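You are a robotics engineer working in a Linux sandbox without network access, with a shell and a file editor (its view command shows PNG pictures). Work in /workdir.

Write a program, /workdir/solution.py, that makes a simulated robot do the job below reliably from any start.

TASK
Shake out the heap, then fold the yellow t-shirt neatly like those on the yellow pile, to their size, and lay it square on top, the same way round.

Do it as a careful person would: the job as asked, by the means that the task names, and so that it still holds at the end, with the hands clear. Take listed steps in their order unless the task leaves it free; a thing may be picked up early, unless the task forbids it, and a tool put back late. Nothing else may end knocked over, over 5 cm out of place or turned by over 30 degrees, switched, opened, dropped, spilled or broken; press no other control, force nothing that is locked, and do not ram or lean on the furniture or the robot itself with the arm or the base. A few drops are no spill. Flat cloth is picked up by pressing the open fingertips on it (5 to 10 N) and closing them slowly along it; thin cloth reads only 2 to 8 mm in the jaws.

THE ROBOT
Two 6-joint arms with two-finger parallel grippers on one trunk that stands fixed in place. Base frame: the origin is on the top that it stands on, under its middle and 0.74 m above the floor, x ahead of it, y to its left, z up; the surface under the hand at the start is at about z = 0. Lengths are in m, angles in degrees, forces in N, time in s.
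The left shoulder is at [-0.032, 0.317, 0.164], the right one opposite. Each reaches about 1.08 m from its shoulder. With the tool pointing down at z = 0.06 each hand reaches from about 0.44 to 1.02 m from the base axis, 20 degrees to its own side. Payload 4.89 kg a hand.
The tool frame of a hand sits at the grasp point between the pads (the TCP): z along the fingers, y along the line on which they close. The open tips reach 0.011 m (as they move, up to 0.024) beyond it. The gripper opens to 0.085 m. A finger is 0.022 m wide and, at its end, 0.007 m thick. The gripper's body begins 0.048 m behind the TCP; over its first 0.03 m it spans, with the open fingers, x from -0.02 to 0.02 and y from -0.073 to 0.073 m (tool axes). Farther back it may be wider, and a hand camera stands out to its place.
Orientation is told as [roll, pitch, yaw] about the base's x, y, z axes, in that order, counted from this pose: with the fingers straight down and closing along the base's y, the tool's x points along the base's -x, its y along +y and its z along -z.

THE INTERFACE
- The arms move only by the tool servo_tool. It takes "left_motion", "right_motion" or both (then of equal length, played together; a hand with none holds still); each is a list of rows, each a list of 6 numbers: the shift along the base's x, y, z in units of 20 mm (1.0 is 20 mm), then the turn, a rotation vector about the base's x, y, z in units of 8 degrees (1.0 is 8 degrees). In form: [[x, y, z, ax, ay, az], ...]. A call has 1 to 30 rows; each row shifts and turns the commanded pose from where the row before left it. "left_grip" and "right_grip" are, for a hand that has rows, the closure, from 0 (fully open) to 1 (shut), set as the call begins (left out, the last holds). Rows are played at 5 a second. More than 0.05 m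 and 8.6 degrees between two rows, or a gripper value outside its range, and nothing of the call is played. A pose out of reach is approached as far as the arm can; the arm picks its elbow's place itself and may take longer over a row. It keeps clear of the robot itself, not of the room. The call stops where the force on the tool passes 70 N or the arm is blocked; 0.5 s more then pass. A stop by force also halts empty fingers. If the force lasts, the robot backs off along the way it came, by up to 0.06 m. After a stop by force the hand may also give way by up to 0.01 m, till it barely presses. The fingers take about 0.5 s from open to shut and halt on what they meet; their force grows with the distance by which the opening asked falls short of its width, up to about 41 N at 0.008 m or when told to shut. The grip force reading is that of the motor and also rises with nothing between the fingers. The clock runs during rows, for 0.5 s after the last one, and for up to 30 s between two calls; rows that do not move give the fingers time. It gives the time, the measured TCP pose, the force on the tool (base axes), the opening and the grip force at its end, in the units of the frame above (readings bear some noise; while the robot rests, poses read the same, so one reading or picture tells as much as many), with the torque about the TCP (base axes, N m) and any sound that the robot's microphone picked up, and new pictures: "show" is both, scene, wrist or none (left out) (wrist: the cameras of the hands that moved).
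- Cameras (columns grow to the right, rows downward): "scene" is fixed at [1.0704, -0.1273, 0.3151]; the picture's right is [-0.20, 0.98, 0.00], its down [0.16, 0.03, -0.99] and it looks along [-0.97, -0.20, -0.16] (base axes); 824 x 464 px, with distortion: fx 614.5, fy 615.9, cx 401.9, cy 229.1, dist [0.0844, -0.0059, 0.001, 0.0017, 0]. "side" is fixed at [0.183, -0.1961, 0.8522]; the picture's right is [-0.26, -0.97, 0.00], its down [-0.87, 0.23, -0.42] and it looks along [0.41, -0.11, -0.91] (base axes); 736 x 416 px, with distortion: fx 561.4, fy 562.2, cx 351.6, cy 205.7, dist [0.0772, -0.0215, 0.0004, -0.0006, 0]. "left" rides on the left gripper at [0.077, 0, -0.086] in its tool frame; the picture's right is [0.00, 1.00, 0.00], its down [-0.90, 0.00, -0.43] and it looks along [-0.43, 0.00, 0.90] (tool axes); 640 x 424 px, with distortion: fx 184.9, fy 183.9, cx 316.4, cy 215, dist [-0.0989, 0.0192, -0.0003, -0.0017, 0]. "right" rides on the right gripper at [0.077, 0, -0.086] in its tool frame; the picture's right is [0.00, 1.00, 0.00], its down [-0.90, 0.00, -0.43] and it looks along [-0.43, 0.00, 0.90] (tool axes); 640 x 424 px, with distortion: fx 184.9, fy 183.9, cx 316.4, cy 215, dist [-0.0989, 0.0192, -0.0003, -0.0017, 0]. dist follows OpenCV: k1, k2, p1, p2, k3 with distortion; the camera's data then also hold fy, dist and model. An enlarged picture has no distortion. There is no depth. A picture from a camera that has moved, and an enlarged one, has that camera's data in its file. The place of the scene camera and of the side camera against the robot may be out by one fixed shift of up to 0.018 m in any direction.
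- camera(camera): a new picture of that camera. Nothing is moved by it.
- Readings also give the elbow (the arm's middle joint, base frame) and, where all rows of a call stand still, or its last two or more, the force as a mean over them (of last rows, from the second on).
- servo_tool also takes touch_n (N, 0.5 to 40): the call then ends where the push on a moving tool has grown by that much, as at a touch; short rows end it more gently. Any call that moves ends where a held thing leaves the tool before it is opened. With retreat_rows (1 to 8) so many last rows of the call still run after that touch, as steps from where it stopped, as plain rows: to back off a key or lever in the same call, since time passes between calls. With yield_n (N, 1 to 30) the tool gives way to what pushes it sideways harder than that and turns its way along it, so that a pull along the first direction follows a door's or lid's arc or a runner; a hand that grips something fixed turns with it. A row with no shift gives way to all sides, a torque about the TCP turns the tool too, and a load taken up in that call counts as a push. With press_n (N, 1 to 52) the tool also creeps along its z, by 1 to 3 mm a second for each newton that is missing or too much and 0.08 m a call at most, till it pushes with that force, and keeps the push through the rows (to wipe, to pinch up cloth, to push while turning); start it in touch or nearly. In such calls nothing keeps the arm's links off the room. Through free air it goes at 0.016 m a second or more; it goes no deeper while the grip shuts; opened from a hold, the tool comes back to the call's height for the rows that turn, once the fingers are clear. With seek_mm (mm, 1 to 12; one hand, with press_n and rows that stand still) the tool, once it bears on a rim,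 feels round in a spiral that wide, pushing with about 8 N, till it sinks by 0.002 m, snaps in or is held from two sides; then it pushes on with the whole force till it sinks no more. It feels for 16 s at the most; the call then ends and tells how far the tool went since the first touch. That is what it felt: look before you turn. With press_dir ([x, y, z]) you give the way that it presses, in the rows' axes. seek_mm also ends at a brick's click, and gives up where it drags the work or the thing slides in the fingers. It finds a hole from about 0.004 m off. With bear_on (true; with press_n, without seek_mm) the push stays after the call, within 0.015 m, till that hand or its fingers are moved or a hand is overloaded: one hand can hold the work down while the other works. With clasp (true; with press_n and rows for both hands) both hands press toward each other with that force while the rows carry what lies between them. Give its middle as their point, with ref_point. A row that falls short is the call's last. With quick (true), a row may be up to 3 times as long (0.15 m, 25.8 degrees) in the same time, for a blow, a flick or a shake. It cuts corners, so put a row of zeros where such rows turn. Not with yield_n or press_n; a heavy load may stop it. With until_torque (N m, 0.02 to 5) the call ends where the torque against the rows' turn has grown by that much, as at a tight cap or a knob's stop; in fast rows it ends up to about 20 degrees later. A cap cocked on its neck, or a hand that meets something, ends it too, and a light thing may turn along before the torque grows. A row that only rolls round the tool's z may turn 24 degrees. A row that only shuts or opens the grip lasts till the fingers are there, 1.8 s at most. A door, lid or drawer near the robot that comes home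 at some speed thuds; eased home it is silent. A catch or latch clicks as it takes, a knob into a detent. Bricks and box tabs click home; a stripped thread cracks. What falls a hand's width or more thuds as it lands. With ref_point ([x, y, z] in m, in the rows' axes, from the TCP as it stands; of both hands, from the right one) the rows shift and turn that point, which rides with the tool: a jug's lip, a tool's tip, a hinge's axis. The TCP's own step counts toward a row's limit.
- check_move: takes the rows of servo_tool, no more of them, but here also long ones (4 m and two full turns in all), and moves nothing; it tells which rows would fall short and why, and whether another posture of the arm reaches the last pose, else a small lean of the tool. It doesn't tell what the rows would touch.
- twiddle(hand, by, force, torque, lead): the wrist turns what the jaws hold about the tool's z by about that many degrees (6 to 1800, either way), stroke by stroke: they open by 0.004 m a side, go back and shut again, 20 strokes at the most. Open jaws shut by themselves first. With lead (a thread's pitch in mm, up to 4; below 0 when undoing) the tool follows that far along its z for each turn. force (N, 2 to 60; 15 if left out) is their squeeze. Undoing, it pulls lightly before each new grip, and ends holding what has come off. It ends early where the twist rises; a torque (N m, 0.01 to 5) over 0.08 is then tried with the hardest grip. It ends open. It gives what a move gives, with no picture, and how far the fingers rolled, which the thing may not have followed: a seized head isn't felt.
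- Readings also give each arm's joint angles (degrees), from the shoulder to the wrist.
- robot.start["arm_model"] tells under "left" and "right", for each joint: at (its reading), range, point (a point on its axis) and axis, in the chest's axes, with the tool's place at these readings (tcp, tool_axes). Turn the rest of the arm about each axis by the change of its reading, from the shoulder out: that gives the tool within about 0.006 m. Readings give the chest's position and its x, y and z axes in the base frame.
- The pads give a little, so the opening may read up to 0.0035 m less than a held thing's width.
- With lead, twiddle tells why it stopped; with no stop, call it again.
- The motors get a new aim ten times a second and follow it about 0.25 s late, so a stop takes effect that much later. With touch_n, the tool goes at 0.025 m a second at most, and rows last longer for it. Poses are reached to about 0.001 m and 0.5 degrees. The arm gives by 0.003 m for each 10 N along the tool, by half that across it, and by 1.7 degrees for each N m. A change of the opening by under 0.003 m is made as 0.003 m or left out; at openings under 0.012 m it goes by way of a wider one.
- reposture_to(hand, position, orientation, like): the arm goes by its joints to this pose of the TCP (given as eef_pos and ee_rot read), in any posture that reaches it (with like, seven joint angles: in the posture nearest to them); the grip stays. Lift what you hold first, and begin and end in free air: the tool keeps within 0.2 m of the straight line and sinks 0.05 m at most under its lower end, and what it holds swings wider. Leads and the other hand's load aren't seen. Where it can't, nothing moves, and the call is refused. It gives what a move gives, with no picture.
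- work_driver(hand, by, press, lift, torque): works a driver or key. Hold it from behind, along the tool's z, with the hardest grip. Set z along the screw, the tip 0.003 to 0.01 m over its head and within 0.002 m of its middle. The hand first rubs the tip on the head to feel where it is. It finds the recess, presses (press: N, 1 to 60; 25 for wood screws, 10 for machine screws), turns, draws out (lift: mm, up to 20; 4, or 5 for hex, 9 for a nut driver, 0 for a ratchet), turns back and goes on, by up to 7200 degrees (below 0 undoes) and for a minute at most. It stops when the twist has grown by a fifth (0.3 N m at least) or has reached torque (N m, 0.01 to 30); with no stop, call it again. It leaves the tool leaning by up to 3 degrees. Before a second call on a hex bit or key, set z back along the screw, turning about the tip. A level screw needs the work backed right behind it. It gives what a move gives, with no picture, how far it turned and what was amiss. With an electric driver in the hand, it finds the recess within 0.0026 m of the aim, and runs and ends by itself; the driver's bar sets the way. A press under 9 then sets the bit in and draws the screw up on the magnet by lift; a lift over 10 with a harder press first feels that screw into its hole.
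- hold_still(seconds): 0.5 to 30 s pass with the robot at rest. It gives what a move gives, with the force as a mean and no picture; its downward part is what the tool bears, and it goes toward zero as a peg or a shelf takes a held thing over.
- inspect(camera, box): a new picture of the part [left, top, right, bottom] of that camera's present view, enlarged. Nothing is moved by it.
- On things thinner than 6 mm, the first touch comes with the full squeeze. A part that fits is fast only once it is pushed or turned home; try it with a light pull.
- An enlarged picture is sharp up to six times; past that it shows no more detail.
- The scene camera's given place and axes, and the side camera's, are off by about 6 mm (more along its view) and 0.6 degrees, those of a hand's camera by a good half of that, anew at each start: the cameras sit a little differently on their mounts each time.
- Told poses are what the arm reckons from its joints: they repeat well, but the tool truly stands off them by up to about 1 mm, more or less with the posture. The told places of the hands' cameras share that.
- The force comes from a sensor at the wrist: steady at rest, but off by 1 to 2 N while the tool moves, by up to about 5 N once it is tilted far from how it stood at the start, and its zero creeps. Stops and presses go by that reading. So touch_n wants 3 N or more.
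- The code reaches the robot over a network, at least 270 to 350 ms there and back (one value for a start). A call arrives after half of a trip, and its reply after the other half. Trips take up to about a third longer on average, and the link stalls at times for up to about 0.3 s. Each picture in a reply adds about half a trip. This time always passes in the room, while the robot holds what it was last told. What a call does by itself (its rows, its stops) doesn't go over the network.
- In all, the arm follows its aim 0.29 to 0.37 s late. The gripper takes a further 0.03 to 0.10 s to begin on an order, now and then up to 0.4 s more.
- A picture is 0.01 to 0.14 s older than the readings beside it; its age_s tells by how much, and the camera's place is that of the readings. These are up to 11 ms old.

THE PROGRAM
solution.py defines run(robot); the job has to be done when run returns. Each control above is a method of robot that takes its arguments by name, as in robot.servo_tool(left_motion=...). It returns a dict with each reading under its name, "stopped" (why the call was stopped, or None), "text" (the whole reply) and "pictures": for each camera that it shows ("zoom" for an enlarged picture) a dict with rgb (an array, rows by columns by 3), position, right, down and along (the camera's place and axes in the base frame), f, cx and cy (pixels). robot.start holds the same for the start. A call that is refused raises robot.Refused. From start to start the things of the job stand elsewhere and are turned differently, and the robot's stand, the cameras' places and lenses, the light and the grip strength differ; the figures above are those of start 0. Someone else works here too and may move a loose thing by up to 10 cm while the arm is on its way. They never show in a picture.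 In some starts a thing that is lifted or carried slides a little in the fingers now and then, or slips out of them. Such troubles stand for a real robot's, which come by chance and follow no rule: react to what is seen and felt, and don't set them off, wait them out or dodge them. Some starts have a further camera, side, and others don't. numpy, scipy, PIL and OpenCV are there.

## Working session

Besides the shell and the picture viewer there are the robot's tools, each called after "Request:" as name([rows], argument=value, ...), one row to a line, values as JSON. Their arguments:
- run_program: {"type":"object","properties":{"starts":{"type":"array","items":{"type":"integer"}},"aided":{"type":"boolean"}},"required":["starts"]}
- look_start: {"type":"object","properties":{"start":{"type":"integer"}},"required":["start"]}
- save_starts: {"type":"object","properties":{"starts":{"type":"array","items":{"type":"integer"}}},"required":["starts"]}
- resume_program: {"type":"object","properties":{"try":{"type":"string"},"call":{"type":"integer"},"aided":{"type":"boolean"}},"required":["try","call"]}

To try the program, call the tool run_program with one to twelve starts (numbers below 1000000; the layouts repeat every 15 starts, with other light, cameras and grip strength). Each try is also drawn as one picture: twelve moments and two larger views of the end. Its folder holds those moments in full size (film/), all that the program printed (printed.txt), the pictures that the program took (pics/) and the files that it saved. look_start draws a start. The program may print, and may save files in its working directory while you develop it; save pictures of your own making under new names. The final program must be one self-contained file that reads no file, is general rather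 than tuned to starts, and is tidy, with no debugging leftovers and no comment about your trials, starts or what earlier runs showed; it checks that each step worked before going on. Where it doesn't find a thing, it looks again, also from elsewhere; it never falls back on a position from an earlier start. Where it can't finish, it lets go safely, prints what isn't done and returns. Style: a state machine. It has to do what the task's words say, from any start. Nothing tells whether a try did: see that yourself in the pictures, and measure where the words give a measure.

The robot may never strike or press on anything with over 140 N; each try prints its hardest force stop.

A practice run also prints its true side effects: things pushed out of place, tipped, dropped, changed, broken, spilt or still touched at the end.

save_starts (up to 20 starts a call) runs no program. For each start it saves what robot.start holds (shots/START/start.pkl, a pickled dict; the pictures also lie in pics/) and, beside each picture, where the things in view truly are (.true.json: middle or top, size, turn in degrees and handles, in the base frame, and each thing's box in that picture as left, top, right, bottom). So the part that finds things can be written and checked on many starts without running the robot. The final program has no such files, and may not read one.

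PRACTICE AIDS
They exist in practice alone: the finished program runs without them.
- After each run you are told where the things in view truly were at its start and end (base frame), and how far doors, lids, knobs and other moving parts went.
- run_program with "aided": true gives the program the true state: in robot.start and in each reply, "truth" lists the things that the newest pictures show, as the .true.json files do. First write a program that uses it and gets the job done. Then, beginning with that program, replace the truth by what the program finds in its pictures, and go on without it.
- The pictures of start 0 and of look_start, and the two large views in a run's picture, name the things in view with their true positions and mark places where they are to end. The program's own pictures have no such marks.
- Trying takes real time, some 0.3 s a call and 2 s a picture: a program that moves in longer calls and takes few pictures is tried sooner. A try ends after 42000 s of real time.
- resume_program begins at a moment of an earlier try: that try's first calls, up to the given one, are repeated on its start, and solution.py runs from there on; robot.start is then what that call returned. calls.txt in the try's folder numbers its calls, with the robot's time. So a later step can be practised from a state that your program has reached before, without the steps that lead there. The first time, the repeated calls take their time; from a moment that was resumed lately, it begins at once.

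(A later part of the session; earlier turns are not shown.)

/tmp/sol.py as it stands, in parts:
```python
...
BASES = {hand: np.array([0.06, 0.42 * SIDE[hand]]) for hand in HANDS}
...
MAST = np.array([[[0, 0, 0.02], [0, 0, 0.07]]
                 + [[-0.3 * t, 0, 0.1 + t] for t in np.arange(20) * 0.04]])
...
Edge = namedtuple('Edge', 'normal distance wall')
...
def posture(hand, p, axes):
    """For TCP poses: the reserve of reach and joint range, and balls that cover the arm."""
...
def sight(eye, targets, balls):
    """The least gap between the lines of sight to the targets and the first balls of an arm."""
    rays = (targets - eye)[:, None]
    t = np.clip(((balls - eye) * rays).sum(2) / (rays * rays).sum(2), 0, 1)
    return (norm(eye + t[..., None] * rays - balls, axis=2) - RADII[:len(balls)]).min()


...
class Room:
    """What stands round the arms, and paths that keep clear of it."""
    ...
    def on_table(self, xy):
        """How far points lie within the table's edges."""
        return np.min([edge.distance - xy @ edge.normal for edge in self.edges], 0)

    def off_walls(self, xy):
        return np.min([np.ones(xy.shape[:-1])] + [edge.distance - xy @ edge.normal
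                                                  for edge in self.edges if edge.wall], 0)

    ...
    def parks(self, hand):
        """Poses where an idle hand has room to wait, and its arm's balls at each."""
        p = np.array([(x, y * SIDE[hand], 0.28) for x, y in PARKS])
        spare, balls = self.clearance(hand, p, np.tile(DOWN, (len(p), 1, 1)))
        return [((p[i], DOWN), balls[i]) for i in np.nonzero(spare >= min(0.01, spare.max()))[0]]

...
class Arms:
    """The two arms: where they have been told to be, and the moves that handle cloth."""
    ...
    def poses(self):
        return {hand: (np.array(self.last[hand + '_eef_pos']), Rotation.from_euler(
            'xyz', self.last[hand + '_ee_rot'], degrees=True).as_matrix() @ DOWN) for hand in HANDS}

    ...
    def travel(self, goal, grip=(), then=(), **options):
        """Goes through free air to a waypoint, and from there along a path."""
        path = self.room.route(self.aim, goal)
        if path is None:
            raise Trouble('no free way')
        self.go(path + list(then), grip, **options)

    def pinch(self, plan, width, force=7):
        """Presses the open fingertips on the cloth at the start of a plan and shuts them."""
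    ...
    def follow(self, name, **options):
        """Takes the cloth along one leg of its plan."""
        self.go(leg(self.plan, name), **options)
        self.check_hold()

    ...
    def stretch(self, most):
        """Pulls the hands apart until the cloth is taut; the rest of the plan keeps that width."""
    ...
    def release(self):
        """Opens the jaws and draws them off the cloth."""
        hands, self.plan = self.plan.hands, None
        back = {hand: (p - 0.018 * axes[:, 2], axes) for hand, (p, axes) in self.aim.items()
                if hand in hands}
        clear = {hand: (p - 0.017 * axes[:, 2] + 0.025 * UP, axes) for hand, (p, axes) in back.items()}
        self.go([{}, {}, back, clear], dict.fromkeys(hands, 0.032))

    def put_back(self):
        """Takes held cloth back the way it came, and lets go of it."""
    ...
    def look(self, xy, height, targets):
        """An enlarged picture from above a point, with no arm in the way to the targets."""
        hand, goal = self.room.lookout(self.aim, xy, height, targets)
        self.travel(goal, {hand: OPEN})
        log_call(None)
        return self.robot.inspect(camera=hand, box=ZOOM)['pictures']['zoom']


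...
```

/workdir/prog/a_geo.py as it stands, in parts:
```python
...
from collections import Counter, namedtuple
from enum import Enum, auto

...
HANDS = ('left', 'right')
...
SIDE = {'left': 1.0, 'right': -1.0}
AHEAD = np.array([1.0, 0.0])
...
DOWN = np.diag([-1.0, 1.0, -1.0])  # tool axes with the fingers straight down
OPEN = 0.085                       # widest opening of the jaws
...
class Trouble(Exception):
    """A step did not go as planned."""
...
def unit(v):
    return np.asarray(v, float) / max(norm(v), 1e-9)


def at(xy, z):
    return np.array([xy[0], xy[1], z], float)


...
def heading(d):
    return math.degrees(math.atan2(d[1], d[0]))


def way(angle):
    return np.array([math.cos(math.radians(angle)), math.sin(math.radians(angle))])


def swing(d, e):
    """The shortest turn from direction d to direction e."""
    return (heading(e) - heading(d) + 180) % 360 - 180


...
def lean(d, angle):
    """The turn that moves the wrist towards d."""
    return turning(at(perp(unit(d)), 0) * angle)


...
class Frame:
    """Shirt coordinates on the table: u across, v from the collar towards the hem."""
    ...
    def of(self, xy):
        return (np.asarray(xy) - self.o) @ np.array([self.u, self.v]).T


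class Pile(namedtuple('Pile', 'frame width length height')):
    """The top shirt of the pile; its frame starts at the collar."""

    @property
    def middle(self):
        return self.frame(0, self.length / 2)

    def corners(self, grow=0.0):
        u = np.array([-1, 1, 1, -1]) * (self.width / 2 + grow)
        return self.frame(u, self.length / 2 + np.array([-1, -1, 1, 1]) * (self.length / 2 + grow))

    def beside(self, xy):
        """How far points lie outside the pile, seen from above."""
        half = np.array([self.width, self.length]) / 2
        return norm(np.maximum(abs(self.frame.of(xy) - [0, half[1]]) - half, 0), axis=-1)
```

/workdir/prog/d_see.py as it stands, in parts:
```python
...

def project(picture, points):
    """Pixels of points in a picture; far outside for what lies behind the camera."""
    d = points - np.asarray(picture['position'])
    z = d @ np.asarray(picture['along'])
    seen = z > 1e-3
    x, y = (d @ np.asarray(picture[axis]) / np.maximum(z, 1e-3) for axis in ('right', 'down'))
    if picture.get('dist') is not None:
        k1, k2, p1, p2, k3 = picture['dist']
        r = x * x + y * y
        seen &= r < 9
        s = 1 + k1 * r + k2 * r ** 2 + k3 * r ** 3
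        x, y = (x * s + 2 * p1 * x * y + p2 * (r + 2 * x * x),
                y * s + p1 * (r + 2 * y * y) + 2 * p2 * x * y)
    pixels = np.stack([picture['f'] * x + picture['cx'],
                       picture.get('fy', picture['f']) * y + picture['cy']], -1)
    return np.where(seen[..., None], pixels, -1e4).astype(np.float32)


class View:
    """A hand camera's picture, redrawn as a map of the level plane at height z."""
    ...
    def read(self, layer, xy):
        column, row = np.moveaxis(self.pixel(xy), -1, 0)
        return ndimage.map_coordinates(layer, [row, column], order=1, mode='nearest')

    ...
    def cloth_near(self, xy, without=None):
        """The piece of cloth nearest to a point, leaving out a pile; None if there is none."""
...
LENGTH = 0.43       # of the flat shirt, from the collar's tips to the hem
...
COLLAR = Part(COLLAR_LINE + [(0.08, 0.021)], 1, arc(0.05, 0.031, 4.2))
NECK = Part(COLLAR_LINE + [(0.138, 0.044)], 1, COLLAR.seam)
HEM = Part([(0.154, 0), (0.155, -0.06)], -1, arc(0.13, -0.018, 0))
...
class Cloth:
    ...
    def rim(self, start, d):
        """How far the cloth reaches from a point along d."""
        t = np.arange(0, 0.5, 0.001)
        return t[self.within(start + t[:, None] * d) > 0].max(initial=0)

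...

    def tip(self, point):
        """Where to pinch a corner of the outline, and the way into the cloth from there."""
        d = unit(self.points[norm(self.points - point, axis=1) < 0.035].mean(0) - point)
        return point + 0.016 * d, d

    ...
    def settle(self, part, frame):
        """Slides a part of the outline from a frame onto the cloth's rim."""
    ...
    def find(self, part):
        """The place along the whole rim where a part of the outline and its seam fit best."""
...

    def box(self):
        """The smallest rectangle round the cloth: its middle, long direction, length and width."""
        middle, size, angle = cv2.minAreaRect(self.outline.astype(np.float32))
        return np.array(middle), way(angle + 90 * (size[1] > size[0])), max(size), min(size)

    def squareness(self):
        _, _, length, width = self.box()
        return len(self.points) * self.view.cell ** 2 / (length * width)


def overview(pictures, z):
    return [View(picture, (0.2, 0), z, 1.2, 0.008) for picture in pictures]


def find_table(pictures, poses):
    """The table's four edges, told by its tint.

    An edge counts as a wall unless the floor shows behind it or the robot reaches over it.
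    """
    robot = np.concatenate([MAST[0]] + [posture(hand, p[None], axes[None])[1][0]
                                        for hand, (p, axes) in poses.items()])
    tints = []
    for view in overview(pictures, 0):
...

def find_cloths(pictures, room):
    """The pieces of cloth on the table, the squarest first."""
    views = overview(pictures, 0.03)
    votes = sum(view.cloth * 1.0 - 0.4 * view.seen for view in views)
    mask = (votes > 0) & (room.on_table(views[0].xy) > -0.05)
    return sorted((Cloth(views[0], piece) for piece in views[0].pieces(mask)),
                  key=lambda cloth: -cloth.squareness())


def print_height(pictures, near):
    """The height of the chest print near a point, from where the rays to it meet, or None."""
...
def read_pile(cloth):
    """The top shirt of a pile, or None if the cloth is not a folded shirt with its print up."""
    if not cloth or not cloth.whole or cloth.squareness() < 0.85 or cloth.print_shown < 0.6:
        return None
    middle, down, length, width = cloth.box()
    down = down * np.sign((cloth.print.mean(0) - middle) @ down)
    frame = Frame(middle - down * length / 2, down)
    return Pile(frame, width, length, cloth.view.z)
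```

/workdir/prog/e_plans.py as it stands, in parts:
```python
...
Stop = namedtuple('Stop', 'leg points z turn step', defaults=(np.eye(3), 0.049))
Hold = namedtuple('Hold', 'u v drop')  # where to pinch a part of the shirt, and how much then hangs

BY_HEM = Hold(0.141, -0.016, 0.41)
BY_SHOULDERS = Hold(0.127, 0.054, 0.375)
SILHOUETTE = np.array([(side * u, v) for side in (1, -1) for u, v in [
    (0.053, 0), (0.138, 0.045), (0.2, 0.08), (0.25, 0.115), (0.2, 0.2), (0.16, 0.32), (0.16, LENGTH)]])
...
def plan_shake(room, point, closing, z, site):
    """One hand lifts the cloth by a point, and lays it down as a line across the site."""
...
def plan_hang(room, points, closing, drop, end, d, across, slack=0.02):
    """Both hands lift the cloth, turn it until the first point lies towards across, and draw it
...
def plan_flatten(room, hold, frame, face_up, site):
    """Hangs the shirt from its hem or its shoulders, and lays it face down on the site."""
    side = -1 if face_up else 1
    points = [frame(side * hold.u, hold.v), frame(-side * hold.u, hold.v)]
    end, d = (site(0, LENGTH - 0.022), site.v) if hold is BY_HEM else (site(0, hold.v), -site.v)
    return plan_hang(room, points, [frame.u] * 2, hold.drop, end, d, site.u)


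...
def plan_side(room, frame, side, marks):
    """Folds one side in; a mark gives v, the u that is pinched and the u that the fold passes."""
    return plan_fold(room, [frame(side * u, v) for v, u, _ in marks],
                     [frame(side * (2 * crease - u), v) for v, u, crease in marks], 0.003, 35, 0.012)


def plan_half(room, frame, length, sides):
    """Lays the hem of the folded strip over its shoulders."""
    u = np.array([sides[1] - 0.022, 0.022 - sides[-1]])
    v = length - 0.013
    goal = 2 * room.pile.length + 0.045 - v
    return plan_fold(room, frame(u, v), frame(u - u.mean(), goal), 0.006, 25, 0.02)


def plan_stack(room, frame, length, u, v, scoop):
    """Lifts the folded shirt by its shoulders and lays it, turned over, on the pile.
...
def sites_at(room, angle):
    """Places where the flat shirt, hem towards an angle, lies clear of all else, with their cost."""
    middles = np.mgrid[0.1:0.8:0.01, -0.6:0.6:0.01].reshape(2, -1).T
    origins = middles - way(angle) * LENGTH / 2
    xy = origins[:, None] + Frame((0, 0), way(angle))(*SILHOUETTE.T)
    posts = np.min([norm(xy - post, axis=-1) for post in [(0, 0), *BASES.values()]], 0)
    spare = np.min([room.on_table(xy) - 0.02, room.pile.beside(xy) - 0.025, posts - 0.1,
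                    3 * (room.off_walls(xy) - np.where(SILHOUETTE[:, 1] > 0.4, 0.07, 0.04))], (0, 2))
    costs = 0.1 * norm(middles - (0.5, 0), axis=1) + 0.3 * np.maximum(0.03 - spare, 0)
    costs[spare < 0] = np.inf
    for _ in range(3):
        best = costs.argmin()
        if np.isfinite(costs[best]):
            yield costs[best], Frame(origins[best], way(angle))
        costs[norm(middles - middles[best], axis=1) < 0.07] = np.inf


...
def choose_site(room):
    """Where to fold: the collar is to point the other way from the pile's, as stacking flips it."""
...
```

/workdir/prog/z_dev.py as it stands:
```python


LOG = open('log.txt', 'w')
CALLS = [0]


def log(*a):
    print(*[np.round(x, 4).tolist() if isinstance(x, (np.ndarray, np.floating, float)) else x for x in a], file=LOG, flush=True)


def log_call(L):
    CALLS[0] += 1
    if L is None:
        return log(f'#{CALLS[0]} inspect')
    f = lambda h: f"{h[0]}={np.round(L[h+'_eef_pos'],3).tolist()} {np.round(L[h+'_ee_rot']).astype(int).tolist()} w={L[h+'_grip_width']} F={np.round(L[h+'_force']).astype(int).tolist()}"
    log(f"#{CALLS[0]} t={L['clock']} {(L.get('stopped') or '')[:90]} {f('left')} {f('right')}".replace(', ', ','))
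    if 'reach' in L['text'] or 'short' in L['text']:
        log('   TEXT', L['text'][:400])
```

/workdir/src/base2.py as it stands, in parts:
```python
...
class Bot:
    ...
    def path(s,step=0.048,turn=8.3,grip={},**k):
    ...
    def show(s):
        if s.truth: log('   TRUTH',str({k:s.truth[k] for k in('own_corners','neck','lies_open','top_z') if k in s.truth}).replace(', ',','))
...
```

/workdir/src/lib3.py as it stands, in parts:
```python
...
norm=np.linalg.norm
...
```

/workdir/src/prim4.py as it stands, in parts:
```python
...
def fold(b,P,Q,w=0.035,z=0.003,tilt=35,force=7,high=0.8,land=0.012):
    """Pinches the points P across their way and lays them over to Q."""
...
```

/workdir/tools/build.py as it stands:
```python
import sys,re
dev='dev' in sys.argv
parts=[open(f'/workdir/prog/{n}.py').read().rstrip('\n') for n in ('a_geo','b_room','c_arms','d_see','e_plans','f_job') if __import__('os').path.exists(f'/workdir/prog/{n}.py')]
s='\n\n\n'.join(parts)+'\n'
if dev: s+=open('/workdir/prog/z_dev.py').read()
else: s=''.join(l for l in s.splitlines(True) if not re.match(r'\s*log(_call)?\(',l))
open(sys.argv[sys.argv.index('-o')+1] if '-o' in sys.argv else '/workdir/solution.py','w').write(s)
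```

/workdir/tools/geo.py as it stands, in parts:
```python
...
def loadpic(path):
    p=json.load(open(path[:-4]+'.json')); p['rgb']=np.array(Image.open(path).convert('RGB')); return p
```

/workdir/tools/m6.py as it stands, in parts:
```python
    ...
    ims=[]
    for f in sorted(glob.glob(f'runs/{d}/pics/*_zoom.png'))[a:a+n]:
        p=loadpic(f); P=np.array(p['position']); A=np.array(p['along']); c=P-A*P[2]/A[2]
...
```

```bash
cd /workdir; python - <<'EOF'
s=open('prog/d_see.py').read()
a=s.index('def find_table'); b=s.index('def find_cloths')
s=s[:a]+'''def table_outline(pictures):
    """The outward normals and distances of the table's four edges; it is told by its tint."""
    tints = []
    for view in overview(pictures, 0):
        red, green, blue = np.moveaxis(view.rgb, -1, 0)
        total = red + green + blue + 1
        plain = view.seen & (total > 120) & (blue > 0.7 * np.maximum(red, green))
        tint = np.where(plain, (2 * green - red - blue) / total, np.nan)
        tints.append(tint - np.nanmedian(tint[norm(view.xy - (0.3, 0), axis=-1) < 0.22]))
    known = np.isfinite(tints).any(0)
    xy = view.xy[known]
    vote = np.clip(np.nanmedian(np.array(tints)[:, known], 0) / 0.02 + 1, -1, 1)
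    marks = np.arange(-1.6, 1.6, 0.004)

    def rectangle(angle):
        normals = np.array([way(angle + 90 * k) for k in range(4)])
        far, limits = xy @ normals.T, normals @ (0.3, 0) + 0.15
        for k in list(range(4)) * 3:
            band = np.delete(far < limits, k, 1).all(1)
            sums = np.histogram(far[band, k], marks, weights=vote[band])[0].cumsum()
            limits[k] = marks[1 + sums.argmax()]
        return sums.max(), angle, normals, limits

    best = max(map(rectangle, range(0, 90, 3)), key=lambda found: found[0])
    return max(map(rectangle, best[1] + np.linspace(-2, 2, 9)), key=lambda found: found[0])[2:]


def floor_behind(pictures, normals, limits):
    """For each edge of the table, whether two pictures show the same floor pattern behind it."""
    patterns, bands = [], []
    for picture in pictures:
        view, eye = View(picture, (0.3, 0), FLOOR, 2.4, 0.015), np.asarray(picture['position'])
        shade = np.log(view.rgb.sum(-1) + 30)
        patterns.append(np.clip(cv2.GaussianBlur(shade, (0, 0), 1) - cv2.GaussianBlur(shade, (0, 0), 3),
                                -0.02, 0.02))
        beyond = (eye[:2] + (view.xy - eye[:2]) * eye[2] / (eye[2] - FLOOR)) @ normals.T - limits
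        alone = ndimage.binary_erosion(view.seen, iterations=5) & ((beyond > 0).sum(-1) == 1)
        bands.append(alone[..., None] & (beyond > 0.04) & (beyond < 0.45))
    floor = [False] * 4
    for k, (i, j) in itertools.product(range(4), itertools.combinations(range(len(pictures)), 2)):
        both = bands[i][..., k] & bands[j][..., k]
        if both.sum() > 300:
            log('   floor', k, i, j, np.corrcoef(patterns[i][both], patterns[j][both])[0, 1])
            floor[k] |= np.corrcoef(patterns[i][both], patterns[j][both])[0, 1] > 0.3
    return floor


def find_edges(pictures, poses):
    """The table's edges; each is a wall unless the floor shows behind it or the robot is over it."""
    normals, limits = table_outline(pictures)
    robot = np.concatenate([MAST[0]] + [posture(hand, p[None], axes[None])[1][0]
                                        for hand, (p, axes) in poses.items()])
    free = ((robot[:, :2] @ normals.T).max(0) > limits) | floor_behind(pictures, normals, limits)
    return [Edge(*edge) for edge in zip(normals, limits, ~free)]


'''+s[b:]
s=s.replace('''def project(picture''','''FLOOR = -0.74


def project(picture''')
s=s.replace('''    def tip(self, point):''','''    def reach(self, frame, side, first, last):
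        """Where the outline reaches farthest to one side between two values of v: its v and u."""
        u, v = frame.of(self.outline).T
        k = np.argmax(np.where((first < v) & (v < last), side * u - 0.3 * abs(v - first - 0.05), -1))
        return v[k], side * u[k]

    def length(self, frame):
        """How far the cloth reaches along the frame's axis."""
        return np.mean([self.rim(frame(u, 0), frame.v) for u in (-0.04, 0, 0.04)])

    def midline(self, frame, first, last):
        """The frame, moved and turned to lie midway between the sides from one v to another."""
        v = np.linspace(first, last, 8)
        sides = [self.sides(frame, x) for x in v]
        slope, u = np.polyfit(v, [(s[1] - s[-1]) / 2 for s in sides], 1)
        return Frame(frame(u, 0), frame.v + slope * frame.u)

    def ends(self, bias):
        """Points of the outline that stick out most, one for each direction; bias favours one."""
        spokes = self.outline - self.middle
        worth = norm(spokes, axis=1) + spokes @ bias
        while worth.max() > 0:
            point = self.outline[worth.argmax()]
            yield point
            worth[norm(self.outline - point, axis=1) < 0.08] = 0

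    def tip(self, point):''')
s=s.replace('''    def box(self):''','''    def collar_near(self, frame):
        """The frame, moved to where the collar has got to; None if it doesn't show there."""
        fit = min((self.settle(COLLAR, Frame(frame(u, v), frame.v))
                   for u in (-0.03, -0.015, 0, 0.015, 0.03) for v in (0, 0.02)),
                  key=lambda fit: fit.misfit)
        log('   collar', fit.misfit, frame.of(fit.frame.o), swing(frame.v, fit.frame.v))
        if fit.misfit < 0.004 and abs(swing(frame.v, fit.frame.v)) < 20:
            return Frame(fit.frame.o, frame.v)
        return None

    def box(self):''')
open('prog/d_see.py','w').write(s)
s=open('prog/e_plans.py').read()
s=s.replace('''    spare = np.min([room.on_table(xy) - 0.02, room.pile.beside(xy) - 0.025, posts - 0.1,
                    3 * (room.off_walls(xy) - np.where(SILHOUETTE[:, 1] > 0.4, 0.07, 0.04))], (0, 2))''','''    spare = np.min([3 * (room.on_table(xy) - np.where(SILHOUETTE[:, 1] < LENGTH, 0.025, 0.065)),
                    room.pile.beside(xy) - 0.025, posts - 0.1], (0, 2))''')
open('prog/e_plans.py','w').write(s)
EOF
cat > prog/f_job.py <<'EOF'
# ---------------------------------------------------------------- the job

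class State(Enum):
    SURVEY = auto()      # find the table, the pile, the shirt and a site to fold on
    SHAKE = auto()       # shake the shirt out by one end and lay it down as a line
    SPREAD = auto()      # hold it up by both ends of that line and lay it open
    FLATTEN = auto()     # hold it up by hem or shoulders until it lies flat and face down
    FOLD_SIDES = auto()
    FOLD_HALF = auto()
    STACK = auto()
    CHECK = auto()
    DONE = auto()


VISITS = {State.SURVEY: 5, State.SHAKE: 8, State.SPREAD: 9, State.FLATTEN: 22, State.FOLD_SIDES: 20,
          State.FOLD_HALF: 6, State.STACK: 8, State.CHECK: 5}  # the most to each state


class Lost(Trouble):
    """A thing is not where it was last seen."""


class Job:
    """Each step looks first, acts only on what it finds, and gives the next state."""

    def __init__(self, robot):
        self.robot = robot
        self.room = Room()
        self.arms = Arms(robot, self.room)
        self.visits = Counter()
        self.site = None     # the frame in which the shirt is to lie flat
        self.spot = None     # where the shirt should be
        self.frame = None    # its own frame, while it is being folded
        self.cloth = None    # the newest sight of it
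        self.holds = []      # how it has been hung since it was shaken out
        self.folds = 0       # side folds since it lay flat
        self.missed = 0      # lifts of the folded shirt that left layers behind

    def run(self):
        steps = {State.SURVEY: self.survey, State.SHAKE: self.shake, State.SPREAD: self.spread,
                 State.FLATTEN: self.flatten, State.FOLD_SIDES: self.fold_sides,
                 State.FOLD_HALF: self.fold_half, State.STACK: self.stack, State.CHECK: self.check}
        state = State.SURVEY
        while state is not State.DONE:
            self.visits[state] += 1
            if self.visits[state] > VISITS[state]:
                print(f'Not done: the shirt is not folded neatly on the pile (stuck at {state.name}).')
                return self.stand_clear()
            log('==', state.name, self.arms.last['clock'])
            try:
                state = steps[state]()
            except (Trouble, self.robot.Refused) as trouble:
                print(f'{state.name}: {trouble}')
                log('!! TROUBLE', repr(trouble))
                self.let_go()
                if isinstance(trouble, Lost):
                    state = State.SURVEY
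                elif state is State.FOLD_HALF:
                    state = State.FOLD_SIDES
        print('The shirt is folded and lies on the pile.')

    def let_go(self):
        with suppress(Trouble, self.robot.Refused):
            self.arms.put_back()

    def stand_clear(self):
        with suppress(Trouble, self.robot.Refused):
            self.arms.travel({hand: self.room.parks(hand)[0][0] for hand in HANDS})

    # ------------------------------------------------------------ looking

    def see_shirt(self, z=0.004, size=0.2):
        """Looks down on the shirt, a second time if part of it was out of sight."""
        for _ in range(2):
            targets = [at(self.spot + size * way(angle), z) for angle in range(0, 360, 45)]
            picture = self.arms.look(self.spot, 0.54, np.array(targets))
            self.cloth = View(picture, self.spot, z).cloth_near(self.spot, without=self.room.pile)
            if not self.cloth:
                raise Lost('the shirt is not in sight')
            self.spot = self.cloth.middle
            if self.cloth.whole:
                break
        return self.cloth

    def look_at_pile(self, xy):
        targets = [at(xy + 0.13 * way(angle), 0.04) for angle in range(0, 360, 45)]
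        return self.arms.look(xy, 0.45, np.array(targets))

    def find_pile_again(self):
        pile = self.room.pile
        view = View(self.look_at_pile(pile.middle), pile.middle, pile.height, 0.3)
        found = read_pile(view.cloth_near(pile.middle))
        log('pile again', found and (found.middle.round(4), round(heading(found.frame.v), 1), round(found.width, 3), round(found.length, 3)))
        if found:
            self.room.pile = found

    # ------------------------------------------------------------ steps

    def survey(self):
        pictures, apart = [], 0.26 + 0.07 * (0, 1, -1)[(self.visits[State.SURVEY] - 1) % 3]
        for x, tilt in ((0.42, -10), (0.33, 32)):
            self.arms.travel({hand: (np.array([x, apart * SIDE[hand], 0.42]), lean(AHEAD, tilt) @ DOWN)
                              for hand in HANDS}, dict.fromkeys(HANDS, OPEN), show='wrist')
            pictures += [self.arms.last['pictures'][hand] for hand in HANDS]
        self.room.edges = find_edges(pictures, self.arms.aim)
        log('edges', [(round(heading(e.normal)), round(float(e.distance), 3), bool(e.wall)) for e in self.room.edges])
        cloths, known = find_cloths(pictures, self.room), self.room.pile
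        if known:
            cloths.sort(key=lambda cloth: norm(cloth.middle - known.middle))
        if len(cloths) < 2:
            if not known:
                raise Lost('the pile and the heap are not both in sight')
            self.spot = known.middle
            return State.SHAKE
        near = cloths[0].middle
        pictures.append(self.look_at_pile(near))
        height = print_height(pictures, near)
        pile = height and read_pile(View(pictures[-1], near, height, 0.3).cloth_near(near))
        if not pile:
            raise Lost('the pile is not in sight')
        log('pile', pile.middle, heading(pile.frame.v), pile.width, pile.length, pile.height)
        self.room.pile = pile
        self.site = choose_site(self.room)
        log('chosen', self.site.o, heading(self.site.v))
        self.spot = max(cloths[1:], key=lambda cloth: len(cloth.points)).middle
        return State.SHAKE

    def places_to_pick(self):
        """Pinches that would lift the shirt, the best first: point, line of closing and height."""
        pile = self.room.pile
        if pile.beside(self.spot) == 0:
            view = View(self.look_at_pile(pile.middle), pile.middle, 0.004)
            cloth = view.cloth_near(pile.middle, without=pile)
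            if not cloth or pile.beside(cloth.middle) > 0.25:
                v = pile.length * (0.3, 0.5, 0.7)[self.visits[State.SHAKE] % 3]
                return [(pile.frame(0, v), d, pile.height + 0.02) for d in (pile.frame.v, pile.frame.u)]
        else:
            cloth = self.see_shirt(size=0.1)
        base = min(BASES.values(), key=lambda base: norm(base - cloth.middle))
        return [(*cloth.tip(end), 0.003) for end in cloth.ends(0.3 * unit(cloth.middle - base))
                if pile.beside(end) > 0.04]

    def shake(self):
        plans = (plan_shake(self.room, *place, self.site) for place in self.places_to_pick())
        self.arms.pinch(next(filter(None, plans), None), 0.047)
        self.arms.follow('lift')
        self.arms.shake(0.12 * self.site.u, 3)
        self.arms.follow('lay')
        self.arms.release()
        self.spot, self.holds = self.site(0, 0.22), []
        return State.SPREAD

    def hang(self, plan, width, give, site):
        """Holds the cloth taut between both hands, shakes it and lays it out on a site."""
        self.arms.pinch(plan, width)
        self.arms.follow('lift')
        self.arms.stretch(give)
        self.arms.shake(0.1 * site.v, 2)
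        self.arms.follow('lay')
        self.arms.release()
        self.spot = site(0, LENGTH / 2)

    def spread(self):
        cloth, site = self.see_shirt(), self.site
        first = max(cloth.outline, key=lambda point: point @ site.u)
        second = max(cloth.outline, key=lambda point: norm(point - first))
        points, closing = zip(cloth.tip(first), cloth.tip(second))
        log('line', first, second, norm(first - second))
        plan = norm(first - second) > 0.3 and plan_hang(
            self.room, np.array(points), closing, 0.32, site(0, 0.09), -site.v, site.u, 0.01)
        if not plan:
            return State.SHAKE
        self.hang(plan, 0.047, 0.12, site)
        return State.FLATTEN

    def flatten(self):
        cloth = self.see_shirt()
        hem, neck = cloth.find(HEM), cloth.find(NECK)
        frame = Frame(neck.frame.o, hem.frame.o - neck.frame.o)
        face_up = cloth.print_shown > 0.7
        flat = lies_flat(cloth, frame, hem, neck)
        if (flat and cloth.print_shown < 0.1 and norm(frame.o - self.site.o) < 0.06
                and abs(swing(frame.v, self.site.v)) < 12):
            self.frame, self.folds = frame, 0
            return State.FOLD_SIDES
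        ends = [(BY_HEM, hem), (BY_SHOULDERS, neck)]
        if face_up or (not flat and self.holds[-1:] == [BY_HEM]):
            ends.reverse()
        ends = [(hold, fit.frame) for hold, fit in ends if fit.misfit < hold.misfit]
        if ends and len(self.holds) < 5:
            for site in self.sites_towards(ends[0][1], face_up):
                for hold, frame in ends:
                    plan = plan_flatten(self.room, hold, frame, face_up, site)
                    if plan:
                        log('hold', 'hem' if hold is BY_HEM else 'shoulders', face_up, site.o, heading(site.v), plan.cost)
                        self.holds.append(hold)
                        self.hang(plan, 0.04, 0.06, site)
                        return State.FLATTEN
        return State.SHAKE

    def sites_towards(self, frame, face_up):
        """The site, then places on the way to it, for when the hands can't turn the shirt at once."""
        yield self.site
        turn = swing(self.site.v, -frame.v if face_up else frame.v)
        for angle in (turn / 2, turn / 2 - math.copysign(180, turn)):
            for _, site in sites_at(self.room, heading(self.site.v) + angle):
                yield site

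    def fold_sides(self):
        cloth = self.see_shirt() if self.folds else self.cloth
        frame = cloth.collar_near(self.frame)
        if not frame or cloth.length(frame) < LENGTH - 0.035 or self.folds > 4:
            return State.FLATTEN if self.folds <= 4 else State.SHAKE
        self.frame = frame
        log('   sides', cloth.length(frame), [tuple(np.round(list(cloth.sides(frame, v).values()), 3).tolist()) for v in (0.05, 0.1, 0.15, 0.22, 0.3, 0.39)])
        for side in (1, -1):
            marks = side_marks(cloth, frame, side, self.room.pile.width)
            if marks:
                log('   marks', side, np.array(marks))
                self.folds += 1
                self.arms.pinch(plan_side(self.room, frame, side, marks), 0.035)
                self.arms.follow('fold')
                self.arms.release()
                return State.FOLD_SIDES
        return State.FOLD_HALF

    def fold_half(self):
        length = self.cloth.length(self.frame)
        self.frame = self.cloth.midline(self.frame, 0.06, length - 0.03)
        sides = self.cloth.sides(self.frame, length - 0.03)
        self.arms.pinch(plan_half(self.room, self.frame, length, sides), 0.04, 8)
        self.arms.follow('fold')
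        self.arms.release()
        self.spot = self.frame(0, self.room.pile.length / 2)
        return State.STACK

    def stack(self):
        cloth = self.see_shirt(0.012, 0.13)
        frame = cloth.collar_near(self.frame)
        if not frame or not is_packet(cloth, frame, self.room.pile):
            return State.SHAKE
        length = cloth.length(frame)
        self.frame = frame = cloth.midline(frame, 0.05, length - 0.03)
        sides = cloth.sides(frame, 0.06)
        u = np.array([sides[1] - 0.02, 0.02 - sides[-1]])
        self.find_pile_again()
        scoop = 10 + 5 * self.missed
        self.arms.pinch(plan_stack(self.room, frame, length, u, 0.04, scoop), 0.048, 9)
        self.arms.follow('raise', show='wrist')
        if left_behind(self.arms.last['pictures'].values(), frame):
            self.missed += 1
            raise Trouble('not all layers came up')
        self.arms.follow('carry')
        self.spot = self.room.pile.middle
        self.arms.follow('lay')
        self.arms.release()
        return State.CHECK

    def check(self):
        pile = self.room.pile
        view = View(self.look_at_pile(pile.middle), pile.middle, pile.height + 0.015, 0.3)
        return State.DONE if tops_pile(view.cloth_near(pile.middle), pile) else State.SHAKE


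def run(robot):
    Job(robot).run()
EOF
python - <<'EOF'
s=open('/workdir/prog/d_see.py').read()
s+='''

def lies_flat(cloth, frame, hem, neck):
    """Whether hem and shoulders both show, squarely and at the shirt's full length."""
    u, v = neck.frame.of(hem.frame.o)
    width = min(sum(cloth.sides(frame, x).values()) for x in (0.25, 0.32, 0.39))
    log('see', hem.misfit, neck.misfit, u, v, width, cloth.print_shown, heading(hem.frame.v), heading(neck.frame.v))
    return (hem.misfit < 0.0045 and neck.misfit < 0.005 and abs(u) < 0.03
            and v > LENGTH - 0.02 and width > 0.275)


def side_marks(cloth, frame, side, width):
    """Where sleeve and hem of one side still have to be folded in: v, u and the u of the fold."""
    sleeve, out = cloth.reach(frame, side, 0.06, 0.2)
    sleeve += 0.012 * (out > 0.21)
    marks = []
    for v, inset, loss in ((sleeve, 0.014, 0.011 if out > 0.2 else 0.005),
                           (cloth.length(frame) - 0.02, 0.012, 0.008)):
        sides = cloth.sides(frame, v)
        if sides[side] > width / 2 + 0.03:
            if sides[-side] < width / 2 + 0.03:
                crease = np.clip(width - sides[-side], width / 2 - 0.012, width / 2 + 0.012)
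            else:
                crease = width / 2 + 0.01 * (v > 0.3)  # the first fold draws the hem along
            marks.append((v, sides[side] - inset, crease + loss))
    return marks


def is_packet(cloth, frame, pile):
    """Whether the shirt is folded square, to the size of those on the pile."""
    length = cloth.length(frame)
    widths = [sum(cloth.sides(frame, v).values()) for v in np.linspace(0.05, length - 0.03, 5)]
    log('   packet', length, np.array(widths), cloth.squareness())
    return (abs(length - pile.length) < 0.025 and cloth.squareness() > 0.8
            and max(abs(width - pile.width) for width in widths) < 0.03)


def left_behind(pictures, frame):
    """Whether cloth still lies where the shoulders were lifted from."""
    v = np.linspace(0.03, 0.055, 5)
    for side, picture in itertools.product((1, -1), pictures):
        view = View(picture, frame.o, 0.004, 0.15)
        patch = np.concatenate([frame(side * u, v) for u in (0.045, 0.06, 0.075)])
        log('   left behind', side, view.read(view.cloth * 1.0, patch).mean(), view.read(view.seen * 1.0, patch).mean())
        if view.read(view.cloth * 1.0, patch).mean() > 0.6:
            return True
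    return False


def tops_pile(cloth, pile):
    """Whether a shirt lies square on the pile, print up and collar the same way."""
    if not cloth or cloth.print_shown < 0.6:
        return False
    uv = pile.frame.of(cloth.outline)
    edges = np.r_[uv.min(0), uv.max(0)] - [-pile.width / 2, 0, pile.width / 2, pile.length]
    u, v = pile.frame.of(cloth.print.mean(0))
    log('   check', edges, u, v, pile.print_at, cloth.squareness(), cloth.print_shown)
    return (abs(edges).max() < 0.024 and abs(u) < 0.02 and abs(v - pile.print_at) < 0.03
            and cloth.squareness() > 0.82)
'''
s=s.replace("return Pile(frame, width, length, cloth.view.z)","return Pile(frame, width, length, cloth.view.z, frame.of(cloth.print.mean(0))[1])")
open('/workdir/prog/d_see.py','w').write(s)
s=open('/workdir/prog/a_geo.py').read()
s=s.replace("'frame width length height'","'frame width length height print_at'").replace("from enum import","from contextlib import suppress\nfrom enum import")
open('/workdir/prog/a_geo.py','w').write(s)
s=open('/workdir/prog/e_plans.py').read()
s=s.replace("""Hold = namedtuple('Hold', 'u v drop')  # where to pinch a part of the shirt, and how much then hangs

BY_HEM = Hold(0.141, -0.016, 0.41)
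BY_SHOULDERS = Hold(0.127, 0.054, 0.375)""","""# Where to pinch a part of the shirt, how much then hangs, and how well the part has to show.
Hold = namedtuple('Hold', 'u v drop misfit')

BY_HEM = Hold(0.141, -0.016, 0.41, 0.006)
BY_SHOULDERS = Hold(0.127, 0.054, 0.375, 0.0055)""")
open('/workdir/prog/e_plans.py','w').write(s)
EOF
cat > /tmp/p1.py <<'EOF'
import sys,glob,re,time,os,pickle;sys.path.insert(0,'tools')
from geo import loadpic
os.system('python tools/build.py dev -o /tmp/sol.py'); exec(open('/tmp/sol.py').read())
def log(*a): print('     ',*[np.round(x, 4).tolist() if isinstance(x, (np.ndarray, np.floating, float)) else x for x in a])
pile=Pile(Frame((0.26,-0.19),(-1,0)),0.19,0.23,0.04,0.15)
for d in sorted(glob.glob('runs/015_*')):
    lines=[l for l in open(d+'/log.txt') if l.startswith(('see','line','strip','packet'))]
    zs=sorted(glob.glob(d+'/pics/*_zoom.png'))[1:]
    for f,l in zip(zs,lines):
        if not l.startswith('see'): continue
        c=View(loadpic(f),(0.46,0.1),0.004).cloth_near((0.46,0.1),without=pile)
        hem,neck=c.find(HEM),c.find(NECK)
        print(f[9:].replace('/pics','').replace('_zoom.png',''),l[4:40].strip(),end='')
        if lies_flat(c,Frame(neck.frame.o,hem.frame.o-neck.frame.o),hem,neck): print('           FLAT')
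EOF
python /tmp/p1.py
```

```text
start10/027 0.0085 0.0023 [-0.087  0.209] 542 he      see 0.0066 0.0022 -0.0916 0.2033 0.0 0.9033 -173.0356 135.7576
start10/041 0.0055 0.0091 [-0.01   0.366] 0 hem      see 0.0034 0.009 -0.0158 0.3653 0.0 0.0 2.703 -7.7755
start10/065 0.0101 0.0036 [0.045 0.202] 0 hem di      see 0.0086 0.0035 0.0593 0.1899 0.0 0.0 -179.2883 -140.2401
start10/078 0.0034 0.0048 [-0.015  0.425] 582 he      see 0.0016 0.0047 -0.0155 0.4247 0.297 0.97 179.7414 -179.8016
           FLAT
start11/027 0.0107 0.0027 [-0.078  0.214] 520 he      see 0.0096 0.0026 -0.0836 0.2077 0.0 0.8667 -178.0719 136.471
start11/039 0.0034 0.0079 [-0.082  0.378] 0 hem      see 0.002 0.0079 -0.0818 0.3776 0.162 0.0 2.4645 12.3922
start11/052 0.0021 0.0025 [-0.007  0.436] 0 hem      see 0.0013 0.0025 -0.0061 0.436 0.31 0.0 -0.3264 -0.8384
           FLAT
start12/026 0.0012 0.0094 [-0.087  0.286] 173 he      see 0.0021 0.0094 -0.0864 0.2864 0.0 0.2883 -3.1343 -10.7167
start12/040 0.003 0.0027 [-0.006  0.384] 636 hem      see 0.0015 0.0026 -0.0064 0.384 0.141 1.06 179.7298 177.7794
start12/053 0.0066 0.0033 [0.002 0.353] 0 hem di      see 0.0042 0.0033 -0.0038 0.3534 0.0 0.0 0.1304 0.554
start12/067 0.0013 0.0013 [0.013 0.429] 0 hem di      see 0.0011 0.0013 0.0133 0.4288 0.311 0.0 1.848 3.5488
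           FLAT
start13/027 0.002 0.008 [-0.063  0.022] 289 hem      see 0.0021 0.008 -0.0625 0.0221 0.0 0.4817 -0.4196 -170.5921
start13/041 0.0024 0.0021 [0.004 0.404] 654 hem      see 0.0016 0.002 0.0042 0.4039 0.303 1.09 -178.8927 -179.7218
start13/054 0.0021 0.0027 [-0.014  0.368] 0 hem      see 0.0015 0.0027 -0.014 0.3685 0.0 0.0 -0.3321 -3.2803
start13/066 0.0025 0.0017 [-0.012  0.372] 0 hem      see 0.0018 0.0017 -0.0102 0.3719 0.0 0.0 -1.3706 -3.8012
start14/028 0.0013 0.0084 [-0.062  0.021] 164 he      see 0.002 0.0084 -0.0635 0.0213 0.0 0.2733 0.0169 -171.165
start14/043 0.0028 0.0031 [-0.002  0.39 ] 636 he      see 0.002 0.0031 -0.0016 0.3897 0.211 1.06 179.9397 179.3116
start14/055 0.0071 0.0019 [-0.01   0.379] 0 hem      see 0.0056 0.0019 -0.0095 0.3789 0.289 0.0 -0.2115 -1.1965
start14/068 0.0017 0.0035 [0.002 0.432] 0 hem di      see 0.002 0.0035 0.001 0.4323 0.313 0.0 0.9154 0.5028
           FLAT
start3/027 0.0018 0.0096 [0.091 0.029] 121 hem      see 0.0027 0.0096 0.0882 0.028 0.0 0.2017 -5.5087 162.3668
start3/039 0.0017 0.0028 [-0.     0.401] 657 he      see 0.0013 0.0028 0.0008 0.4009 0.309 1.095 -179.4215 179.9835
start3/052 0.003 0.0024 [-0.003  0.382] 0 hem d      see 0.0029 0.0024 -0.003 0.3819 0.148 0.0 2.7096 -0.7598
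start3/064 0.0038 0.0021 [-0.007  0.387] 0 hem      see 0.0037 0.0021 -0.0078 0.3874 0.3 0.0 1.4386 -1.0968
start4/027 0.0097 0.002 [-0.086  0.214] 596 hem      see 0.0057 0.002 0.0188 0.3205 0.133 0.9933 177.6993 133.5331
start4/042 0.0046 0.0097 [-0.003  0.363] 0 hem      see 0.003 0.0097 -0.0104 0.3617 0.0 0.0 3.5323 -5.7969
start4/066 0.0107 0.0053 [0.056 0.196] 0 hem di      see 0.009 0.0053 0.0903 0.1704 0.0 0.0 -179.7666 -142.8828
start4/089 0.0108 0.0043 [0.025 0.196] 0 hem di      see 0.0079 0.0042 0.08 0.1547 0.0 0.0 179.7684 -143.6684
start9/028 0.0018 0.0102 [-0.08   0.289] 86 hem      see 0.0015 0.0103 -0.0795 0.2892 0.0 0.1433 -2.1214 -6.9591
start9/040 0.004 0.004 [0.007 0.383] 603 hem di      see 0.0023 0.0039 0.0054 0.3829 0.0 1.005 179.3953 -179.062
start9/054 0.0037 0.0015 [0.023 0.393] 0 hem di      see 0.0022 0.0015 0.0194 0.3944 0.188 0.0 2.4169 15.7747
start9/066 0.004 0.0013 [0.007 0.422] 0 hem dir      see 0.0021 0.0013 0.0043 0.4223 0.302 0.0 0.9539 4.0939
           FLAT
```

```bash
cd /workdir; sed -i 's/Hold(0.141, -0.016, 0.41, 0.006)/Hold(0.141, -0.016, 0.41, 0.005)/' prog/e_plans.py; cat > /tmp/k1.py <<'EOF'
import sys,glob,re,time,os,pickle;sys.path.insert(0,'tools')
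os.system('python tools/build.py dev -o /tmp/sol.py'); exec(open('/tmp/sol.py').read())
def log(*a): print('  ',*[np.round(x, 4).tolist() if isinstance(x, (np.ndarray, np.floating, float)) else x for x in a],end='' if a[0].strip()=='rehearse' or a[0]=='site' else '\n') if a[0]!='site' else print('\n   site',*a[1:],end='')
rooms=pickle.load(open('/tmp/rooms.pkl','rb'))
PILES={0:(.188,.1,132),1:(.154,-.226,-109),2:(.12,-.236,-96),3:(.135,-.177,-88),4:(.158,-.193,-91),5:(.121,-.191,-97),6:(.145,-.188,-76),7:(.03,-.17,-97),8:(.138,-.187,-87),9:(.131,-.193,-93),10:(.152,-.183,-97),11:(.143,-.185,-84),12:(.125,-.189,-92),13:(.146,-.188,-106),14:(.137,-.176,-91)}
def room_of(n):
    r=Room(); r.edges=[Edge(*e) for e in rooms[n+15][0]]
    if n==5: r.edges[1]=r.edges[1]._replace(wall=False)
    x,y,a=PILES[n]; v=-way(a+90); r.pile=Pile(Frame(np.array([x,y])-v*0.11,v),0.182,0.22,0.038,0.145); return r
if __name__=='__main__':
  for n in map(int,sys.argv[1:]):
    t=time.time(); print('\nlayout',n,end='')
    try: s=choose_site(room_of(n)); print('\n  ->',s.o.round(3),round(heading(s.v)),f'{time.time()-t:.1f}s')
    except Trouble as e: print(e,f'{time.time()-t:.1f}s')
EOF
timeout 550 python /tmp/k1.py 9 1 2 6 13 2>&1 | tail -70
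```

```text
layout 9
   site 0.0138 [0.215 0.071] -3     rehearse 0.004     rehearse 0.0001     rehearse 0.0001     rehearse 0.0001     rehearse 0.0068
   site 0.0148 [0.207 0.074] 7     rehearse 0.004     rehearse 0.0003     rehearse 0.0003     rehearse 0.0003     rehearse 0.0068
  -> [0.215 0.071] -3 1.4s

layout 1
   site 0.0131 [0.235 0.066] 1     rehearse 0.004     rehearse 0.0     rehearse 0.0     rehearse 0.0     rehearse 0.0069
   site 0.014 [0.439 0.211] -79     rehearse 0.0064     rehearse 0.0036     rehearse None
   site 0.0142 [ 0.245 -0.004] 1     rehearse 0.005     rehearse 0.0     rehearse 0.0     rehearse 0.0     rehearse 0.0069
  -> [0.235 0.066] 1 1.7s

layout 2
   site 0.0099 [0.216 0.092] -6     rehearse 0.0044     rehearse 0.0003     rehearse 0.0003     rehearse 0.0003     rehearse 0.122
   site 0.0101 [0.216 0.025] 4     rehearse 0.004     rehearse 0.0002     rehearse 0.0002     rehearse 0.0002     rehearse 0.122
  -> [0.216 0.025] 4 2.1s

layout 6
   site 0.0136 [0.226 0.035] 4     rehearse 0.004     rehearse 0.0002     rehearse 0.0002     rehearse 0.0002     rehearse 0.0059
   site 0.0158 [0.201 0.078] 14     rehearse 0.004     rehearse 0.0007     rehearse 0.0007     rehearse 0.0007     rehearse 0.0059
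  -> [0.226 0.035] 4 1.3s

layout 13
   site 0.0184 [0.193 0.209] -16     rehearse 0.0049     rehearse 0.0008     rehearse 0.0008     rehearse 0.0008     rehearse 0.0797
   site 0.0189 [0.216 0.045] 4     rehearse 0.004     rehearse 0.0002     rehearse 0.0002     rehearse 0.0002     rehearse 0.0058
  -> [0.216 0.045] 4 1.9s
```

```bash
cd /workdir; sed -i 's/0.32, site(0, 0.09), -site.v/0.32, site(0, 0.11), -site.v/' prog/f_job.py; timeout 570 python /tmp/k1.py 3 4 5 8 10 11 12 14 7 0 2>&1 | tail -120 | cut -c1-150
```

```text
layout 3
   site 0.0094 [0.235 0.012] 2     rehearse 0.004     rehearse 0.0001     rehearse 0.0001     rehearse 0.0001     rehearse 0.0058
   site 0.0113 [0.235 0.082] 2     rehearse 0.004     rehearse 0.0001     rehearse 0.0001     rehearse 0.0001     rehearse 0.0058
  -> [0.235 0.012] 2 1.0s

layout 4
   site 0.016 [0.225 0.074] -1     rehearse 0.005     rehearse 0.0     rehearse 0.0     rehearse 0.0     rehearse 0.0058
   site 0.0166 [0.215 0.154] -1     rehearse 0.005     rehearse 0.0     rehearse 0.0     rehearse 0.0     rehearse 0.0247
  -> [0.225 0.074] -1 1.9s

layout 5
   site 0.0125 [ 0.225 -0.011] 3     rehearse 0.004     rehearse 0.0001     rehearse 0.0001     rehearse 0.0001     rehearse 0.0067
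   site 0.0129 [0.215 0.069] 3     rehearse 0.004     rehearse 0.0001     rehearse 0.0001     rehearse 0.0001     rehearse 0.0067
  -> [ 0.225 -0.011] 3 1.3s

layout 8
   site 0.0129 [0.225 0.079] 3     rehearse 0.004     rehearse 0.0001     rehearse 0.0001     rehearse 0.0001     rehearse 0.0058
   site 0.013 [ 0.225 -0.001] 3     rehearse 0.004     rehearse 0.0001     rehearse 0.0001     rehearse 0.0001     rehearse 0.007
  -> [0.225 0.079] 3 0.9s

layout 10
   site 0.016 [0.225 0.079] 3     rehearse 0.004     rehearse 0.0001     rehearse 0.0001     rehearse 0.0001     rehearse 0.0058
   site 0.0193 [0.346 0.218] -67     rehearse 0.004     rehearse 0.0031     rehearse 0.0031     rehearse 0.0031     rehearse 0.0136
  -> [0.225 0.079] 3 1.9s

layout 11
   site 0.0139 [0.216 0.098] 6     rehearse 0.0044     rehearse 0.0003     rehearse 0.0003     rehearse 0.0003     rehearse 0.0058
   site 0.0149 [ 0.226 -0.002] 6     rehearse 0.004     rehearse 0.0003     rehearse 0.0003     rehearse 0.0003     rehearse 0.0078
  -> [0.216 0.098] 6 1.2s

layout 12
   site 0.01 [0.225 0.088] -2     rehearse 0.004     rehearse 0.0001     rehearse 0.0001     rehearse 0.0001     rehearse 0.0062
   site 0.01 [ 0.235 -0.002] -2     rehearse 0.004     rehearse 0.0001     rehearse 0.0001     rehearse 0.0001     rehearse 0.0062
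  -> [0.225 0.088] -2 1.3s

layout 14
   site 0.015 [0.215 0.094] -1     rehearse 0.0044     rehearse 0.0     rehearse 0.0     rehearse 0.0     rehearse 0.0058
   site 0.0178 [0.198 0.096] 9     rehearse 0.0044     rehearse 0.0004     rehearse 0.0004     rehearse 0.0004     rehearse 0.0066
  -> [0.215 0.094] -1 1.5s

layout 7
   site 0.019 [0.145 0.009] 3     rehearse 0.004     rehearse 0.0001     rehearse 0.0001     rehearse 0.0001     rehearse 0.0089
   site 0.0198 [0.137 0.156] -7     rehearse 0.0054     rehearse 0.0008     rehearse 0.01     rehearse 0.0003     rehearse 0.0919
  -> [0.145 0.009] 3 2.1s

layout 0
   site 0.0244 [ 0.58  -0.086] -138     rehearse None
   site 0.0258 [ 0.592 -0.106] -148     rehearse None
   site 0.0265 [ 0.579 -0.109] -158     rehearse None
   site 0.027 [ 0.562 -0.071] -128     rehearse None
   site 0.029 [ 0.629 -0.159] -158     rehearse 0.0787     rehearse 0.0125     rehearse None
   site 0.029 [ 0.58  -0.145] -168     rehearse None
   site 0.0292 [ 0.531 -0.05 ] -118     rehearse None
   site 0.0312 [ 0.64  -0.195] -168     rehearse None
   site 0.0316 [ 0.496 -0.026] -108     rehearse 0.1135     rehearse 0.0405     rehearse 0.0042     rehearse 0.0133     rehearse 0.0148
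   site 0.032 [ 0.532 -0.146] -148     rehearse None
   site 0.0322 [ 0.52  -0.126] -138     rehearse None
   site 0.0327 [ 0.44  -0.017] -98     rehearse 0.0125     rehearse None
   site 0.0334 [ 0.529 -0.159] -158     rehearse None
   site 0.0349 [ 0.615 -0.242] -178     rehearse None
   site 0.0356 [ 0.57  -0.215] -168     rehearse None
   site 0.0359 [ 0.372 -0.015] -88     rehearse 0.0386     rehearse None
   site 0.0389 [ 0.482 -0.196] -148     rehearse None
   site 0.0389 [ 0.315 -0.02 ] -78     rehearse 0.0401     rehearse None
   site 0.0404 [ 0.552 -0.141] -128     rehearse None
   site 0.0407 [ 0.555 -0.172] -178     rehearse 0.0799     rehearse 0.0152     rehearse 0.0495     rehearse None
   site 0.0408 [ 0.643 -0.33 ] 172     rehearse 0.0789     rehearse 0.0023     rehearse None
   site 0.0415 [ 0.39  -0.067] -98     rehearse None
   site 0.0418 [ 0.279 -0.041] -68     rehearse None
   site 0.0418 [ 0.605 -0.312] -178     rehearse None
  -> [ 0.496 -0.026] -108 12.0s
```

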